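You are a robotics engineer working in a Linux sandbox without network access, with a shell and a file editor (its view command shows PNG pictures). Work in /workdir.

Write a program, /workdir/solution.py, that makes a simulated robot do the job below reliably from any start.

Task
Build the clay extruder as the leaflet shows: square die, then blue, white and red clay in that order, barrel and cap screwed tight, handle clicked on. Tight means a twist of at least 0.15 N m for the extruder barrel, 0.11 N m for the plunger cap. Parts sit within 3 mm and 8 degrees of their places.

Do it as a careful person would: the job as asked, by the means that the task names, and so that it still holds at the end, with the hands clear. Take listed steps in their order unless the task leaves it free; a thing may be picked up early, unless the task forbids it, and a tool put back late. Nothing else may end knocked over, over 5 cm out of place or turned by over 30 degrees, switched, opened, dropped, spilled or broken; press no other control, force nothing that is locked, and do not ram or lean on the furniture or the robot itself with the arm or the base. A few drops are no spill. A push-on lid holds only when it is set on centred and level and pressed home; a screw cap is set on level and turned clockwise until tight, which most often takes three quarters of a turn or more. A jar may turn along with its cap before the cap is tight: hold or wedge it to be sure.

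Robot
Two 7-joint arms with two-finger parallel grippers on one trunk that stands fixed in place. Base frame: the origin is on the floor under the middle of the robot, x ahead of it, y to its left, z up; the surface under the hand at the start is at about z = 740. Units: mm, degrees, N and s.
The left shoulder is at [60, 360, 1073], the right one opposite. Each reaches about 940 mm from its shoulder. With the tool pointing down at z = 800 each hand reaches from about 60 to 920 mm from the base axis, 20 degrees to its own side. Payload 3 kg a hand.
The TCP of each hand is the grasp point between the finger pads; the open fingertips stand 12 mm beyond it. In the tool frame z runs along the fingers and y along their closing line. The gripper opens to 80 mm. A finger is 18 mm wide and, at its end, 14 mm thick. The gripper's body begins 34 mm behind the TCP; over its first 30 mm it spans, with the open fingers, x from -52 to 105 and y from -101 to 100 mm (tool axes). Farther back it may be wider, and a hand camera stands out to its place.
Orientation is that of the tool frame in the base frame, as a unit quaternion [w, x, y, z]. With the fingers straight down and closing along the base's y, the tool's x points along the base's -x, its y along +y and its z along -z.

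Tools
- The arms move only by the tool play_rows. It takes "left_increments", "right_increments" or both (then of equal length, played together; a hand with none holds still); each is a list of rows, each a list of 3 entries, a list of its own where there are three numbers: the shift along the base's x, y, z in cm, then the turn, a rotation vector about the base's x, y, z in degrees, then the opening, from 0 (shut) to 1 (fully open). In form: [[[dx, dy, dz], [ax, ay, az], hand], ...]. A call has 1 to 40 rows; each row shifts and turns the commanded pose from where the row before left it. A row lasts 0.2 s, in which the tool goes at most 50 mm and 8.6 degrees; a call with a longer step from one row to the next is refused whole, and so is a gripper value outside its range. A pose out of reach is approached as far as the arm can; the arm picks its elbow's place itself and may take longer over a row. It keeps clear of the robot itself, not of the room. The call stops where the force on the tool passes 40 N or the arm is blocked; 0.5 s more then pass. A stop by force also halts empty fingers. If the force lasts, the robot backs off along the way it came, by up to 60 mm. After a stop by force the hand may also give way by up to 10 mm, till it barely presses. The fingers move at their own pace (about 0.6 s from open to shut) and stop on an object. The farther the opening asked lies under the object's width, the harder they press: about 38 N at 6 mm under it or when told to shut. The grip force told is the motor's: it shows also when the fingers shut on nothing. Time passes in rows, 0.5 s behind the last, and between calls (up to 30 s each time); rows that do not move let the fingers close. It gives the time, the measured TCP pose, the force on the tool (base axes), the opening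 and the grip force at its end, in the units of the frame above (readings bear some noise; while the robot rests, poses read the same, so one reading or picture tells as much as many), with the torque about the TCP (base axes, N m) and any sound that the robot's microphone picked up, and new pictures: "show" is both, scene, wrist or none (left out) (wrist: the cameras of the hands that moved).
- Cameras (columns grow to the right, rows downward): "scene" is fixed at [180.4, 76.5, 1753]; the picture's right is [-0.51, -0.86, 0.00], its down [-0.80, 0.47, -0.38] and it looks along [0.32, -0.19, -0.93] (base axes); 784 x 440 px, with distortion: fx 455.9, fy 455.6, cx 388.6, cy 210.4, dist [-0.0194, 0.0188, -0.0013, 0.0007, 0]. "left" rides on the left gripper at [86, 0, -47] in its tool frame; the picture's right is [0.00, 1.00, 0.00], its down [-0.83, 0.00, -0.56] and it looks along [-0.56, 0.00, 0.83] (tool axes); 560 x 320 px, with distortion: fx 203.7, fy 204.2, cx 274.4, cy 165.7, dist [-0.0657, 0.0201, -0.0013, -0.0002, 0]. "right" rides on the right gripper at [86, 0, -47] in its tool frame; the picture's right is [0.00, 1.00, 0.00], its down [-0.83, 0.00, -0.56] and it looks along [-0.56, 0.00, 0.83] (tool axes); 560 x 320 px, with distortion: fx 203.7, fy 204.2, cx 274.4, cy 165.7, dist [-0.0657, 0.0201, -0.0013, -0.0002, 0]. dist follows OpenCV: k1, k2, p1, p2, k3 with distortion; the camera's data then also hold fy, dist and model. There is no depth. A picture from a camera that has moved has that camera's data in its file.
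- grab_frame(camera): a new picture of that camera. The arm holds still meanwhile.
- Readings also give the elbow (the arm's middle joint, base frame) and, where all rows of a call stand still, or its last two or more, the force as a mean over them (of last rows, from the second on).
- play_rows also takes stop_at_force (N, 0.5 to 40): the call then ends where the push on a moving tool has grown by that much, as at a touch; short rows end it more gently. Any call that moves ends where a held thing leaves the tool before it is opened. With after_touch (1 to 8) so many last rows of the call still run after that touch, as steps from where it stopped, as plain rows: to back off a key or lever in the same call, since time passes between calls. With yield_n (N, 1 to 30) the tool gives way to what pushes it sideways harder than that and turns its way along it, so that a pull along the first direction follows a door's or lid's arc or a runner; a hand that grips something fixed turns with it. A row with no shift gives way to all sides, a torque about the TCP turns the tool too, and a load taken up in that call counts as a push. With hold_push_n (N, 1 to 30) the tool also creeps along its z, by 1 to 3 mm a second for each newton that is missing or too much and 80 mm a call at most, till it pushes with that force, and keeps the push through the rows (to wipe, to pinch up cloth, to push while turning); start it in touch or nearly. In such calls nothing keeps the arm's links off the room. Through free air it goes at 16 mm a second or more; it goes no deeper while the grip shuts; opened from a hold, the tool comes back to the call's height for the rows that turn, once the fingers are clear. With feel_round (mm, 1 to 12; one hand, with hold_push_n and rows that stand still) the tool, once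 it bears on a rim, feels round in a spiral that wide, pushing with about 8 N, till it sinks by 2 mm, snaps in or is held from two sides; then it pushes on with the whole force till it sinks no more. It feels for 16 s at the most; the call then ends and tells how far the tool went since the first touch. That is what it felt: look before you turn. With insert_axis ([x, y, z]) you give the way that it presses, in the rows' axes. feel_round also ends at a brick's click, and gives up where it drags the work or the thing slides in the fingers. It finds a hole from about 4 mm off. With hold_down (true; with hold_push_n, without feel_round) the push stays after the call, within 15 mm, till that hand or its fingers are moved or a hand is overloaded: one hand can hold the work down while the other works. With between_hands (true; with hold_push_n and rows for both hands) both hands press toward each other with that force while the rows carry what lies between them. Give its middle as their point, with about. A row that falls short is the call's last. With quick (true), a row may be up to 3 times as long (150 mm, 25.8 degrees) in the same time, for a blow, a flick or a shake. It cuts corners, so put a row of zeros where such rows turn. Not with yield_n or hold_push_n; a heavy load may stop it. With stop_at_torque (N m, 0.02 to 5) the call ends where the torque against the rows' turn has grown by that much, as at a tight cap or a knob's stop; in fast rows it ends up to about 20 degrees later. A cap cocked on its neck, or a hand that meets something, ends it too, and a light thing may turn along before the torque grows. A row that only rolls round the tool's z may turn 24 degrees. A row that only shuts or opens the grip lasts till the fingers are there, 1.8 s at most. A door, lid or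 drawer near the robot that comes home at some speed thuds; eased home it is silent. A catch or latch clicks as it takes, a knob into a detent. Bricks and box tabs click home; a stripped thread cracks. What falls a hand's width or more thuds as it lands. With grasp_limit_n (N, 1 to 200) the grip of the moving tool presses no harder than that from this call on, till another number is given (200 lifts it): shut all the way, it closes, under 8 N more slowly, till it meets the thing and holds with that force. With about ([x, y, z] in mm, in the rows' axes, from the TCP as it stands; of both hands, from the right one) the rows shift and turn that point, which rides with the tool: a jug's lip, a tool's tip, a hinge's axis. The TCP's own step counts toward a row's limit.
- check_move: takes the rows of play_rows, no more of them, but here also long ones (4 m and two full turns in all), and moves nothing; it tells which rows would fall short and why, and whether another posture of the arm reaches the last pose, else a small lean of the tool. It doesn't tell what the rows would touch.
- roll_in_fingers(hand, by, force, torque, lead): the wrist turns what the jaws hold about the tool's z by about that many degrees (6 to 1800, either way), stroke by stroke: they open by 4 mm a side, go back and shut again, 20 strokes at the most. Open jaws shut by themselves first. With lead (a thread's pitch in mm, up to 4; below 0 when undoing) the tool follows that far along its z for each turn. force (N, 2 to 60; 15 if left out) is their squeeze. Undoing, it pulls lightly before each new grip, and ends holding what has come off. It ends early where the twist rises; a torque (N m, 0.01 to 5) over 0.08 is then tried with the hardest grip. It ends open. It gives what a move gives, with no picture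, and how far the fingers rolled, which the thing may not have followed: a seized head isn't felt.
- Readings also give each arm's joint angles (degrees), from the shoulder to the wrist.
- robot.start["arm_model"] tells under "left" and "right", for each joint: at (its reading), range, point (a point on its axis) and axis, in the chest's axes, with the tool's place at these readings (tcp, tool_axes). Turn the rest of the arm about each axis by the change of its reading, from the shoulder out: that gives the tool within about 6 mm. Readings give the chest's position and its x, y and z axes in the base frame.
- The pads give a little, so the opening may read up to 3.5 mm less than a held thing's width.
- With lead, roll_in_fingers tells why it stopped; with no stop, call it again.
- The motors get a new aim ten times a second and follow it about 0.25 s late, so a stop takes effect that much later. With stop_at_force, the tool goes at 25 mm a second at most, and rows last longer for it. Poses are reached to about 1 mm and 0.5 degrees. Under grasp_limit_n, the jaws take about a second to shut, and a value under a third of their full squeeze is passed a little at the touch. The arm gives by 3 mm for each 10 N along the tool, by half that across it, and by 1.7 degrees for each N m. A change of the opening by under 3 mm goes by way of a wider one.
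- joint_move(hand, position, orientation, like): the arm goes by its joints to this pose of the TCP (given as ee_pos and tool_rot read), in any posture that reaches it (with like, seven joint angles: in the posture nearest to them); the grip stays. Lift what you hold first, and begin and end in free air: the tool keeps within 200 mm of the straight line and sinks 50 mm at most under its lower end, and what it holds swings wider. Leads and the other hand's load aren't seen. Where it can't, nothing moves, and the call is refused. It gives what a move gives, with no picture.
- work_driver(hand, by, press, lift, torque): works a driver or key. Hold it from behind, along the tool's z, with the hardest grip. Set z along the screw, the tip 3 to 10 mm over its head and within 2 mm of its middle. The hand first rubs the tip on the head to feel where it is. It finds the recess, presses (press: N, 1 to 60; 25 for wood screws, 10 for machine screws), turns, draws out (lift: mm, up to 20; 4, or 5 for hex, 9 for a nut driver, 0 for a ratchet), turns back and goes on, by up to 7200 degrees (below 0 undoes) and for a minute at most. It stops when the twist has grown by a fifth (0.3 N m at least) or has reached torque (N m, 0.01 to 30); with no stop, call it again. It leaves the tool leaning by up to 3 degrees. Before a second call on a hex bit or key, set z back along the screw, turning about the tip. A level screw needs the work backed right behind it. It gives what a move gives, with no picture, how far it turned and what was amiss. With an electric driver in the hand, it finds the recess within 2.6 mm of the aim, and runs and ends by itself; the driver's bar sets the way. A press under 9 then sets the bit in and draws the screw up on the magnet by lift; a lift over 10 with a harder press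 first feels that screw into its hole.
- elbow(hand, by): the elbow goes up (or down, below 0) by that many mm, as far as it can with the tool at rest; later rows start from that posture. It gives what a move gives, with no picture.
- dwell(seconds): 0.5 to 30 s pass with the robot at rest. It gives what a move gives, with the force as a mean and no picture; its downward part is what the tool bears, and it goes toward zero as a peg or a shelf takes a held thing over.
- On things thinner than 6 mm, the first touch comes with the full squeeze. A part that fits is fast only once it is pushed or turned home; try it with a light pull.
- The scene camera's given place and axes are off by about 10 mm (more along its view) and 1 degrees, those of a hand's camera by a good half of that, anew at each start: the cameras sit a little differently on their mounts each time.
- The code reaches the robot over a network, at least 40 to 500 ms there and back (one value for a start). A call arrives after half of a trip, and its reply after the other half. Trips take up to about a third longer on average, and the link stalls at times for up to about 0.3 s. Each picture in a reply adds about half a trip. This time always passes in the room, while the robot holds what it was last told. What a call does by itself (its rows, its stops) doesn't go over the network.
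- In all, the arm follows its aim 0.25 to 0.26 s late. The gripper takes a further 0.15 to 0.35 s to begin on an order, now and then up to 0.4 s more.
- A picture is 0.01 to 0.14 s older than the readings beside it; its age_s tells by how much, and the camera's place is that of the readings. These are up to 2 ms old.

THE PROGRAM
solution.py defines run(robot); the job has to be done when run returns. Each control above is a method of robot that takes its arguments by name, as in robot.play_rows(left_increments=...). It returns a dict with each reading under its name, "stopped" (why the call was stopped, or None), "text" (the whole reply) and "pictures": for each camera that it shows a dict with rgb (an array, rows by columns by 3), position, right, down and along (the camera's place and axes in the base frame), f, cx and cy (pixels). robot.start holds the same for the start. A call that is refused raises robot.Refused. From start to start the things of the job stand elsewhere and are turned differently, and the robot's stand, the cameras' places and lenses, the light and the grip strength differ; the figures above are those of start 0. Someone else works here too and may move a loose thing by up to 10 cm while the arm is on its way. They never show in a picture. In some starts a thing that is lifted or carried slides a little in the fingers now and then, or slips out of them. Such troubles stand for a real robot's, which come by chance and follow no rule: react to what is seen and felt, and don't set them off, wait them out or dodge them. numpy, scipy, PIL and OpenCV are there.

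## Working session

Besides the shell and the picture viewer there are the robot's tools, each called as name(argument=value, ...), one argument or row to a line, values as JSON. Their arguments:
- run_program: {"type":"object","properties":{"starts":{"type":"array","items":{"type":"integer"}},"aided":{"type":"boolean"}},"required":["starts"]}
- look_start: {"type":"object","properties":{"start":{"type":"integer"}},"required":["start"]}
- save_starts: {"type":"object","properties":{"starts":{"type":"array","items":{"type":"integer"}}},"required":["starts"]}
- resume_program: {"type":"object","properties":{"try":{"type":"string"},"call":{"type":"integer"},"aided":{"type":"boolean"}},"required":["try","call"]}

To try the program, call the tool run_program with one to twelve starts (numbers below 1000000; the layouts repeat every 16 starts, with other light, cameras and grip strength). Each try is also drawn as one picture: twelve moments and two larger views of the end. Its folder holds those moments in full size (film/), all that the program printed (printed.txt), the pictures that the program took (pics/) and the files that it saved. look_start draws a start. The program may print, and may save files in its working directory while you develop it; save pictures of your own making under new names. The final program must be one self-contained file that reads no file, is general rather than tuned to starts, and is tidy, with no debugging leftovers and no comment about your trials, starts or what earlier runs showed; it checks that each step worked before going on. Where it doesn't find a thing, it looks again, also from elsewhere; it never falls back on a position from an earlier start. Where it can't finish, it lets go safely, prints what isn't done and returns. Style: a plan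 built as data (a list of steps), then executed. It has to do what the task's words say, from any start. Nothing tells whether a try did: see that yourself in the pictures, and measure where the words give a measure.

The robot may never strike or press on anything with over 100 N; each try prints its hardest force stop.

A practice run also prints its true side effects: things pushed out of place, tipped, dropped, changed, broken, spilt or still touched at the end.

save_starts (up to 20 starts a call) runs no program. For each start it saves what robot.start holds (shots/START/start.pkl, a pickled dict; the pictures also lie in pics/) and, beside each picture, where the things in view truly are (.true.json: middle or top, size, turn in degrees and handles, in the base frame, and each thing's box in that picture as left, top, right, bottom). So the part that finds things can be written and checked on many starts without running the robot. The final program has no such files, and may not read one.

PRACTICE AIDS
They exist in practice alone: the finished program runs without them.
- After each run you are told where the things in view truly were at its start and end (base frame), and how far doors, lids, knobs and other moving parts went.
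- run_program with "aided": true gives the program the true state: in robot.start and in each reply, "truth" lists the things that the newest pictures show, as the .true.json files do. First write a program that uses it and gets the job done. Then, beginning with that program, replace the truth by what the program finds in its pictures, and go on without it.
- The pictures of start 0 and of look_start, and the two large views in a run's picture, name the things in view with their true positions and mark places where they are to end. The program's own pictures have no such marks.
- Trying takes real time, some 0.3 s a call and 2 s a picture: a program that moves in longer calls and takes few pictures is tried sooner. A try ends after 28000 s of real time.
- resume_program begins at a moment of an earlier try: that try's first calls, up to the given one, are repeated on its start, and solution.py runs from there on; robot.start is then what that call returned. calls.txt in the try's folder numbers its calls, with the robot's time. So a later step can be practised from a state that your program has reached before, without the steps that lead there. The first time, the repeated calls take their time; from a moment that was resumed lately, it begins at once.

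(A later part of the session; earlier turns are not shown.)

```bash
cd /workdir && wc -l src/*.py && cat dev/build.sh
```

```text
  145 src/a_geometry.py
   86 src/b_things.py
  231 src/c_sight.py
  193 src/d_find.py
  284 src/e_motion.py
  222 src/f_cell.py
  225 src/g_handle.py
  194 src/h_steps.py
   55 src/z_run.py
 1635 total
#!/bin/sh
cd /workdir; cat src/[a-z]_*.py > /tmp/all.py
(cat /tmp/all.py; echo; echo 'def debug(*a): print("##",*a)') > dev/sol.py
if [ "$1" = final ]; then grep -v '^ *debug(' /tmp/all.py > solution.py; elif [ -n "$1" ]; then cat /tmp/all.py dev/wrap.py $2 $3 > solution.py; fi
```

```bash
cd /workdir && cat src/a_geometry.py src/b_things.py src/c_sight.py
```

```text
"""Builds the clay extruder: square die, barrel, blue, white and red clay, cap, handle.

Lengths are in mm, angles in degrees. A pose is a 4 x 4 matrix; a part's own frame has its
origin in the middle of its foot and z along its axis.
"""
from collections.abc import Callable
from contextlib import suppress
from dataclasses import dataclass
from functools import partial
from itertools import product

import cv2
import numpy as np
from numpy.linalg import inv, norm
from scipy.optimize import least_squares
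from scipy.spatial import ConvexHull, cKDTree
from scipy.spatial.transform import Rotation

# ---------------------------------------------------------------------------- geometry

X, Y, Z = np.eye(3)
DOWN = np.diag([-1.0, 1.0, -1.0, 1.0])


class Failed(Exception):
    """A step did not work and may be tried again."""


class NoWay(Failed):
    """No free way leads to a pose."""


def pose(shift=(0, 0, 0), turn=(0, 0, 0)):
    result = np.eye(4)
    result[:3, :3] = cv2.Rodrigues(np.radians(np.asarray(turn, float)))[0]
    result[:3, 3] = shift
    return result


def spin(angle):
    return pose(turn=angle * Z)


def raised(place, height):
    return pose(height * Z) @ place


def facing(yaw, pitch=0):
    """The tool pointing down, its camera on the side of -x at yaw 0, and pitched camera down."""
    return spin(yaw) @ pose(turn=-pitch * Y) @ DOWN


def apply(place, points):
    return np.asarray(points, float) @ place[:3, :3].T + place[:3, 3]


def nudged(place, shift=(0, 0, 0), turn=(0, 0, 0), pivot=(0, 0, 0)):
    """The pose turned about one of its own points and shifted, both in the outer axes."""
    middle = apply(place, pivot)
    return pose(middle + shift, turn) @ pose(-middle) @ place


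def turn_between(start, end):
    return Rotation.from_matrix(end[:3, :3] @ start[:3, :3].T).as_rotvec(degrees=True)


def swing(start, end):
    """The shortest turn that takes one unit vector to another."""
    axis = np.cross(start, end)
    return axis / max(norm(axis), 1e-9) * np.degrees(np.arctan2(norm(axis), start @ end))


def tilt(place):
    return np.degrees(np.arccos(np.clip(place[2, 2], -1, 1)))


def unit(vector):
    return vector / norm(vector)


def bearing(vector):
    return np.degrees(np.arctan2(vector[1], vector[0]))


def wrapped(angle, period=360):
    return (angle + period / 2) % period - period / 2


def ramp(value, zero, one):
    return np.clip((value - zero) / (one - zero), 0, 1)


def circle(radius, height, count=48):
    angles = np.arange(count) * 2 * np.pi / count
    return np.c_[radius * np.cos(angles), radius * np.sin(angles), np.full(count, float(height))]


def lattice(xs, ys, zs, pitch=1e9):
    """Points on a box's faces, at most a pitch apart."""
    axes = [np.linspace(a, b, int(np.ceil(abs(b - a) / pitch)) + 1) for a, b in (xs, ys, zs)]
    points = np.array(list(product(*axes)))
    return points[((points == points.min(0)) | (points == points.max(0))).any(1)]


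class Piece:
    """A convex piece of a thing. A flat one is a mere mark: it has edges and hides nothing."""

    def __init__(self, corners, colour=None):
        self.corners, self.colour = corners, colour
        self.flat = np.linalg.matrix_rank(corners - corners[0], 1e-6) < 3
        if not self.flat:
            self.planes = np.unique(ConvexHull(corners).equations.round(6), axis=0)

    def holds(self, points):
        return (points @ self.planes[:, :3].T + self.planes[:, 3] <= 0).all(-1)

    def cuts(self, eye, points, margin=0.0, until=1.0):
        """Which of the lines of sight from the eye to the points pass through the piece."""
        rate = (points - eye) @ self.planes[:, :3].T
        reached = (margin - self.planes[:, :3] @ eye - self.planes[:, 3]) / np.where(rate == 0, 1e-9, rate)
        enters = np.where(rate < 0, reached, 0).max(1)
        return enters < np.minimum(np.where(rate >= 0, reached, np.inf).min(1), until)


def cylinder(radius, foot, top, colour=None, bevel=0.0, place=np.eye(4)):
    rings = [(radius - bevel, foot), (radius, foot + bevel), (radius, top - bevel), (radius - bevel, top)]
    return Piece(apply(place, np.vstack([circle(*ring) for ring in sorted(set(rings))])), colour)


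def block(xs, ys, zs, colour=None):
    return Piece(lattice(xs, ys, zs), colour)


def disc(radius, height, colour=None):
    return Piece(circle(radius, height), colour)


def finger(opening, sign):
    """The pad and the shank of one finger, in the tool's frame."""
    def across(near, far):
        return sign * (opening / 2 + near), sign * (opening / 2 + far)
    shank = np.vstack([lattice((-9, 9), across(3, 16), (-6, -6)), lattice((-11, 11), across(8, 30), (-45, -25))])
    return [block((-9, 9), across(0, 14), (-6, 12)), Piece(shank)]


# ---------------------------------------------------------------------------- the things

LYING = pose(turn=90 * Y)
FLIPPED = pose(turn=179.9 * X)
YAW_STEP = 15
YAWS = np.arange(0, 360, YAW_STEP)


@dataclass(frozen=True, eq=False)
class Grip:
    """A way to hold a part. The hand may turn to the rolls about the z of the pads' frame, and pitch."""
    pads: np.ndarray       # the frame of the pads' middle in the part's
    width: float
    rolls: tuple = tuple(YAWS)
    max_pitch: float = 45
    cost: float = 0

    def tool(self, roll, pitch):
        return self.pads @ facing(roll, pitch) @ pose(-3 * Z)


@dataclass(frozen=True, eq=False)
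class Part:
    name: str
    length: float
    pieces: list
    stances: list          # how it may rest, lying last: (pose over the table, yaw after which it looks the same)
    grips: list
    period: float = 0      # yaw after which it looks the same; 0 for a round part
    two_ended: bool = False
    squeeze: float = 200

    @property
    def solid(self):
        return [piece for piece in self.pieces if not piece.flat]

    @property
    def corners(self):
        return np.vstack([piece.corners for piece in self.solid])

    @property
    def middle(self):
        return self.length / 2 * Z


def slug(colour):
    as_it_lies = Grip(pose((-3, 0, 10), -90 * Y), 19.5, (0, 90, 180, 270), 30)
    return Part(colour + ' clay', 20, [cylinder(9.4, 0, 19.7, colour, 1.4), disc(9.45, 1.4), disc(9.45, 18.3)],
                [(pose(), 0), (pose(6 * Z), 0), (pose((-10, 0, 9.5)) @ LYING, 180)],
                [Grip(pose(18 * Z), 19), Grip(pose(22 * Z), 19, max_pitch=30, cost=3), as_it_lies],
                two_ended=True, squeeze=25)


SQUARE_HOLE = block((-3.7, 3.7), (-3.7, 3.7), (5.6, 5.6))
DIE = Part('square die', 6, [cylinder(12.4, 0, 5.6, 'brass', 0.2), disc(12.3, 5.6), SQUARE_HOLE],
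           [(pose(18 * Z), 0), (pose(), 0)],
           [Grip(pose(8.5 * Z), 25, max_pitch=30), Grip(pose(11 * Z), 25, max_pitch=30, cost=1)],
           period=90, two_ended=True)
BARREL = Part('barrel', 105, [cylinder(12.8, 0, 104.7, 'green', 0.5)],
              [(pose(10 * Z), 0), (pose((-52, 0, 13)) @ LYING, 180)],
              [Grip(pose(93 * Z), 26, max_pitch=90), Grip(pose(12 * Z) @ FLIPPED, 26, max_pitch=60)])
BLUE, WHITE, RED = slug('blue'), slug('white'), slug('red')
CAP = Part('cap', 83, [cylinder(17.9, 0, 18.6, 'teal', 1), cylinder(5.4, 18.6, 69.6, 'steel'),
                       cylinder(7.8, 69.6, 73.8, 'steel'), cylinder(3.4, 73.8, 82, 'steel')],
           [(pose(), 0), (pose((-10, 0, 19), 99 * Y), 360)], [Grip(pose(54 * Z), 10.5, max_pitch=97.5)])
HANDLE = Part('handle', 20,
              [cylinder(9.7, 0, 19.2, 'black', 1), cylinder(5.6, -34.6, 34.6, 'black', 2, pose(13.6 * Z) @ LYING)],
              [(pose(), 180)],
              [Grip(pose(15 * Z), 20, (0, 180), 15), Grip(pose(15 * Z), 20, (15, 165, 195, 345), 15, cost=2),
               Grip(pose(17 * Z), 70, (90, 270), cost=2.5)], period=180)
PARTS = [DIE, BARREL, BLUE, WHITE, RED, CAP, HANDLE]

# The stand's frame lies on the table under its cup, with x toward the post.
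PLATE = block((-44.6, 54.6), (-49.6, 49.6), (1, 6.4), 'dark')
RIM_HEIGHT = 56.0
RIM = [disc(17.45, RIM_HEIGHT), disc(14.84, RIM_HEIGHT)]
STAND_BODY = [cylinder(22, 33, 47), cylinder(17.4, 47, RIM_HEIGHT - 0.2), block((22, 46), (-13, 13), (6, 53))]

TILE = [block((-37.5, 37.5), (-95, 95), (0, 6))]
BOARD_PEGS = {DIE: np.array([-40, 57, 18]), BARREL: np.array([40, -30, 10])}
BOARD = [block((-75, 75), (-85, 85), (0, 10)), cylinder(10, 10, 30, place=pose((40, -30, 0))),
         *[cylinder(radius, 10, top, place=pose((-40, y, 0))) for y, radius, top in ((57, 6, 18), (0, 13, 24), (-57, 13, 24))]]
LEAFLET = [Piece(np.array([(0.58 * up, side, up) for up in (1.0, 265.0) for side in (-210, 210)]))]
GROUNDS = np.array([0, 6, 10, 18])  # heights of the table, the tile or plate, the board and its pegs


# ---------------------------------------------------------------------------- seeing

def neutral(a, b):
    return ramp(a, -0.48, -0.36) * ramp(a, 0.06, -0.03) * ramp(b, 0.06, 0.16) * ramp(b, 0.65, 0.5)


# How well a pixel fits a colour, from its log lightness, red/green and blue/green against the wood's.
COLOURS = {
    'wood': lambda l, a, b: ramp(abs(a - 0.02), 0.22, 0.13) * ramp(b, 0.2, 0.11) * ramp(b, -0.4, -0.25),
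    'blue': lambda l, a, b: ramp(b, 0.45, 0.7) * ramp(a, -0.1, -0.3) * ramp(a + b, -0.05, 0.12),
    'red': lambda l, a, b: ramp(a, 0.3, 0.6),
    'teal': lambda l, a, b: ramp(a, -0.4, -0.75) * ramp(b, 0.02, 0.14) * ramp(b, 0.65, 0.45),
    'green': lambda l, a, b: ramp(a, -0.3, -0.65) * ramp(b, 0.24, 0.1) * ramp(b, -0.4, -0.22),
    'brass': lambda l, a, b: ramp(b, -0.14, -0.36) * ramp(a, -0.3, -0.15) * ramp(a, 0.45, 0.3),
    'white': lambda l, a, b: neutral(a, b) * ramp(l, -0.6, 0.5),
    'black': lambda l, a, b: neutral(a, np.maximum(b, 0.16)) * ramp(l, -0.35, -0.8),
    'dark': lambda l, a, b: neutral(a, b) * ramp(l, 0.1, -0.2),
    'steel': lambda l, a, b: neutral(a, b),
    'paper': lambda l, a, b: neutral(a, b) * ramp(l, -0.6, -0.3),
}


class View:
    """One picture of a hand's camera, undistorted.

    fix, shared by all pictures of that camera, corrects its given place (3), axes (3),
    focal length in percent (1) and centre (2).
    """

    def __init__(self, picture, tool, opening, fix):
        self.tool, self.fix = tool, fix
        self.given = np.eye(4)
        self.given[:3] = np.transpose([picture[key] for key in ('right', 'down', 'along', 'position')])
        self.focal = np.array([picture['f'], picture.get('fy', picture['f'])])
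        self.centre = np.array([picture['cx'], picture['cy']])
        lens = np.array([[self.focal[0], 0, self.centre[0]], [0, self.focal[1], self.centre[1]], [0, 0, 1]])
        rgb = np.asarray(picture['rgb'], np.float32)
        self.size = rgb.shape[1::-1]
        source = cv2.initUndistortRectifyMap(lens, np.asarray(picture['dist'], float), None, lens,
                                             self.size, cv2.CV_32FC1)
        self.rgb = cv2.remap(rgb, *source, cv2.INTER_LANCZOS4, borderMode=cv2.BORDER_REPLICATE).clip(0, 255)
        self.lab = cv2.GaussianBlur(cv2.cvtColor(self.rgb / 255, cv2.COLOR_RGB2Lab), (0, 0), 0.6)
        self.fingers = finger(opening + 1, 1) + finger(opening + 1, -1)
        self.free = np.zeros(rgb.shape[:2], np.float32)
        self.free[2:-2, 2:-2] = 1
        for piece in self.fingers:
            corners = cv2.convexHull(self.project(apply(tool, piece.corners)).round().astype(np.int32))
            cv2.fillConvexPoly(self.free, corners, 0)
            cv2.polylines(self.free, [corners], True, 0, 9)
        r, g, b = np.moveaxis(np.log(cv2.GaussianBlur(self.rgb, (0, 0), 0.8) + 6), -1, 0)
        tones = np.stack([(r + g + b) / 3, r - g, b - g], -1)
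        wood = (abs(tones[..., 1] - 0.22) < 0.2) & (abs(tones[..., 2] + 0.48) < 0.24)
        self.tones = tones - np.median(tones[wood] if wood.sum() > 500 else tones.reshape(-1, 3), axis=0)

    def frame(self, fix=None):
        fix = self.fix if fix is None else fix
        return self.given @ pose(fix[:3], fix[3:6])

    @property
    def eye(self):
        return self.frame()[:3, 3]

    def matrix(self, fix=None):
        fix = self.fix if fix is None else fix
        lens = np.eye(3)
        lens[[0, 1], [0, 1]] = self.focal * (1 + fix[6] / 100)
        lens[:2, 2] = self.centre + fix[7:9]
        return lens @ inv(self.frame(fix))[:3]

    def project(self, points, fix=None):
        matrix = self.matrix(fix)
        scaled = points @ matrix[:, :3].T + matrix[:, 3]
        return scaled[..., :2] / np.maximum(scaled[..., 2:], 1.0)

    def inside(self, pixels, border=4):
        return ((pixels > border) & (pixels < np.subtract(self.size, border + 1))).all(-1)

    def likeness(self, colour):
        return COLOURS[colour](*np.moveaxis(self.tones, -1, 0)).astype(np.float32)


def sample(image, pixels):
    pixels = np.atleast_2d(pixels).astype(np.float32)
    shaped = pixels if pixels.ndim == 3 else pixels[None]
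    values = cv2.remap(image, shaped[..., 0], shaped[..., 1], cv2.INTER_CUBIC, borderMode=cv2.BORDER_REPLICATE)
    return values if pixels.ndim == 3 else values[0]


class Chart:
    """A square grid over the table; its arrays are indexed by y, then x."""

    def __init__(self, low, high, pitch):
        self.low, self.pitch = np.array(low, float), pitch
        self.size = tuple(int(n) for n in np.ceil((np.array(high) - self.low) / pitch))

    def cells(self, points):
        return np.rint((points[..., :2] - self.low) / self.pitch).astype(np.int32)

    def point(self, column, row):
        return self.low + self.pitch * np.array([column, row])

    def read(self, array, points):
        cells = self.cells(points)
        return array[cells[..., 1].clip(0, self.size[1] - 1), cells[..., 0].clip(0, self.size[0] - 1)]

    def layer(self, views, images, height):
        """The mean of what the views show on a level plane, and how much of it they see."""
        plane = np.array([[self.pitch, 0, self.low[0]], [0, self.pitch, self.low[1]], [0, 0, height], [0, 0, 1]])
        columns, rows = np.arange(self.size[0])[None], np.arange(self.size[1])[:, None]
        total = np.zeros(self.size[::-1] + (2,), np.float32)
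        for view, image in zip(views, images):
            warp = view.matrix() @ plane
            seen = cv2.warpPerspective(np.dstack([image * view.free, view.free]), warp, self.size,
                                       flags=cv2.INTER_LINEAR | cv2.WARP_INVERSE_MAP)
            depth = warp[2, 0] * columns + warp[2, 1] * rows + warp[2, 2]
            x, y, z = view.eye - (*self.low, height)
            squared = (columns * self.pitch - x) ** 2 + (rows * self.pitch - y) ** 2 + z * z
            total += seen * ((depth > 20) * np.minimum(300 ** 2 / squared, 1.0))[..., None].astype(np.float32)
        return total[..., 0] / (total[..., 1] + 0.02), total[..., 1]


def matches(views, chart, template, yaws, count, spacing=20):
    """Best (score, x, y, yaw) of a template: a list of (colour, weight, points on one level)."""
    layers = {}
    for colour, _, points in template:
        if (colour, points[0, 2]) not in layers:
            images = [view.likeness(colour) for view in views]
            layers[colour, points[0, 2]] = chart.layer(views, images, points[0, 2])[0]
    half = int(max(norm(points[:, :2], axis=1).max() for _, _, points in template) / chart.pitch) + 2
    scores = []
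    for yaw in yaws:
        kernels = {key: np.zeros((2 * half + 1,) * 2, np.float32) for key in layers}
        for colour, weight, points in template:
            cells = np.rint(apply(spin(yaw), points) / chart.pitch).astype(int) + half
            np.add.at(kernels[colour, points[0, 2]], (cells[:, 1], cells[:, 0]), weight / len(points))
        scores.append(sum(cv2.filter2D(layers[key], -1, kernels[key], borderType=cv2.BORDER_CONSTANT)
                          for key in layers))
    best, which, found = np.max(scores, 0), np.argmax(scores, 0), []
    for _ in range(count):
        _, score, _, (column, row) = cv2.minMaxLoc(best)
        found.append((score, *chart.point(column, row), yaws[which[row, column]]))
        cv2.circle(best, (column, row), int(spacing / chart.pitch), -9, -1)
    return found


def outline(pieces, place, view, blockers=()):
    """A thing's visible edges: points in its own frame, outward normals in the picture, piece numbers.

    blockers are (pieces, pose) of whatever else may stand in the way.
    """
    eye, found = apply(inv(place), view.eye), []
    for number, piece in enumerate(pieces):
        pixels = view.project(apply(place, piece.corners))
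        if abs(pixels).max() > 3000:
            continue
        order = cv2.convexHull(pixels.astype(np.float32), returnPoints=False)[:, 0]
        order = np.r_[order, order[0]]
        sides = np.diff(pixels[order], axis=0)
        lengths = np.r_[0, np.cumsum(norm(sides, axis=1))]
        count = int(np.clip(lengths[-1] / 1.5, 16, 120))
        along = (np.arange(count) + 0.5) * lengths[-1] / count
        points = np.transpose([np.interp(along, lengths, piece.corners[order, k]) for k in range(3)])
        normals = sides[np.searchsorted(lengths, along) - 1] @ [[0, -1], [1, 0]]
        normals /= norm(normals, axis=1)[:, None] + 1e-9
        spots = view.project(apply(place, points))
        normals *= np.sign(((spots - pixels.mean(0)) * normals).sum())
        keep = view.inside(spots)
        for other in pieces:
            if other is not piece and not other.flat:
                blends = not piece.flat and piece.colour is not None and other.colour == piece.colour
                keep &= ~other.cuts(eye, points, -0.3, 9 if blends else 1)
        for others, where in [(view.fingers, view.tool), *blockers]:
            back = inv(where)
            for other in others:
                if not other.flat:
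                    keep &= ~other.cuts(apply(back, view.eye), apply(back @ place, points), 0.5)
        found.append((points[keep], normals[keep], np.full(keep.sum(), number)))
    if not found:
        return np.zeros((0, 3)), np.zeros((0, 2)), np.zeros(0, int)
    return tuple(np.concatenate(column) for column in zip(*found))


def nearest_edges(view, pixels, normals, reach):
    """How far along each normal the clearest edge lies, and whether there is one."""
    steps = np.arange(-reach - 0.75, reach + 0.76, 0.25)
    profile = sample(view.lab, pixels[:, None] + steps[:, None] * normals[:, None])
    slope = norm((profile[:, 4:] - profile[:, :-4]) * (1, 1.5, 1.5), axis=2)
    steps = steps[2:-2]
    peaks = (slope[:, 1:-1] >= slope[:, :-2]) & (slope[:, 1:-1] > slope[:, 2:])
    best = (peaks * slope[:, 1:-1] * np.exp(-0.5 * (steps[1:-1] / reach) ** 2)).argmax(1) + 1
    rows = np.arange(len(best))
    before, at, after = (slope[rows, best + k] for k in (-1, 0, 1))
    offset = steps[best] + 0.125 * np.clip((before - after) / (before - 2 * at + after - 1e-9), -1, 1)
    return offset, peaks[rows, best - 1] * ramp(at, 1.5, 4.0)


def fit_edges(pieces, views, model, start, spread, reaches, blockers=(), usual=None):
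    """Adjusts numbers till a thing's edges lie on those in the pictures.

    model(numbers, view) gives the thing's pose and the camera's fix; spread tells how far each
    number may stray from its usual value, or else from its start.
    Gives the numbers and, view by view, which edge points fit.
    """
    numbers = np.array(start, float)
    usual = numbers if usual is None else usual

    def measure(reach):
        measured = []
        for view in views:
            place, fix = model(numbers, view)
            points, normals, _ = outline(pieces, place, view, blockers)
            if len(points) > 5:
                pixels = view.project(apply(place, points), fix)
                offset, weight = nearest_edges(view, pixels, normals, reach)
                measured.append((view, points, normals, (pixels * normals).sum(1) + offset, weight, offset))
        return measured

    def errors(values):
        result = [0.3 * (values - usual) / spread]
        for view, points, normals, targets, weight, _ in edges:
            place, fix = model(values, view)
            error = (view.project(apply(place, points), fix) * normals).sum(1) - targets
            result.append(weight * soft * np.sign(error) * np.sqrt(np.log1p((error / soft) ** 2)))
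        return np.concatenate(result)

    for reach in reaches:
        edges, soft = measure(reach), reach / 3
        numbers = least_squares(errors, numbers, x_scale=spread, max_nfev=12).x
    return numbers, {view: weight * ramp(abs(offset), 1.0, 0.5) for view, *_, weight, offset in measure(1.5)}
```

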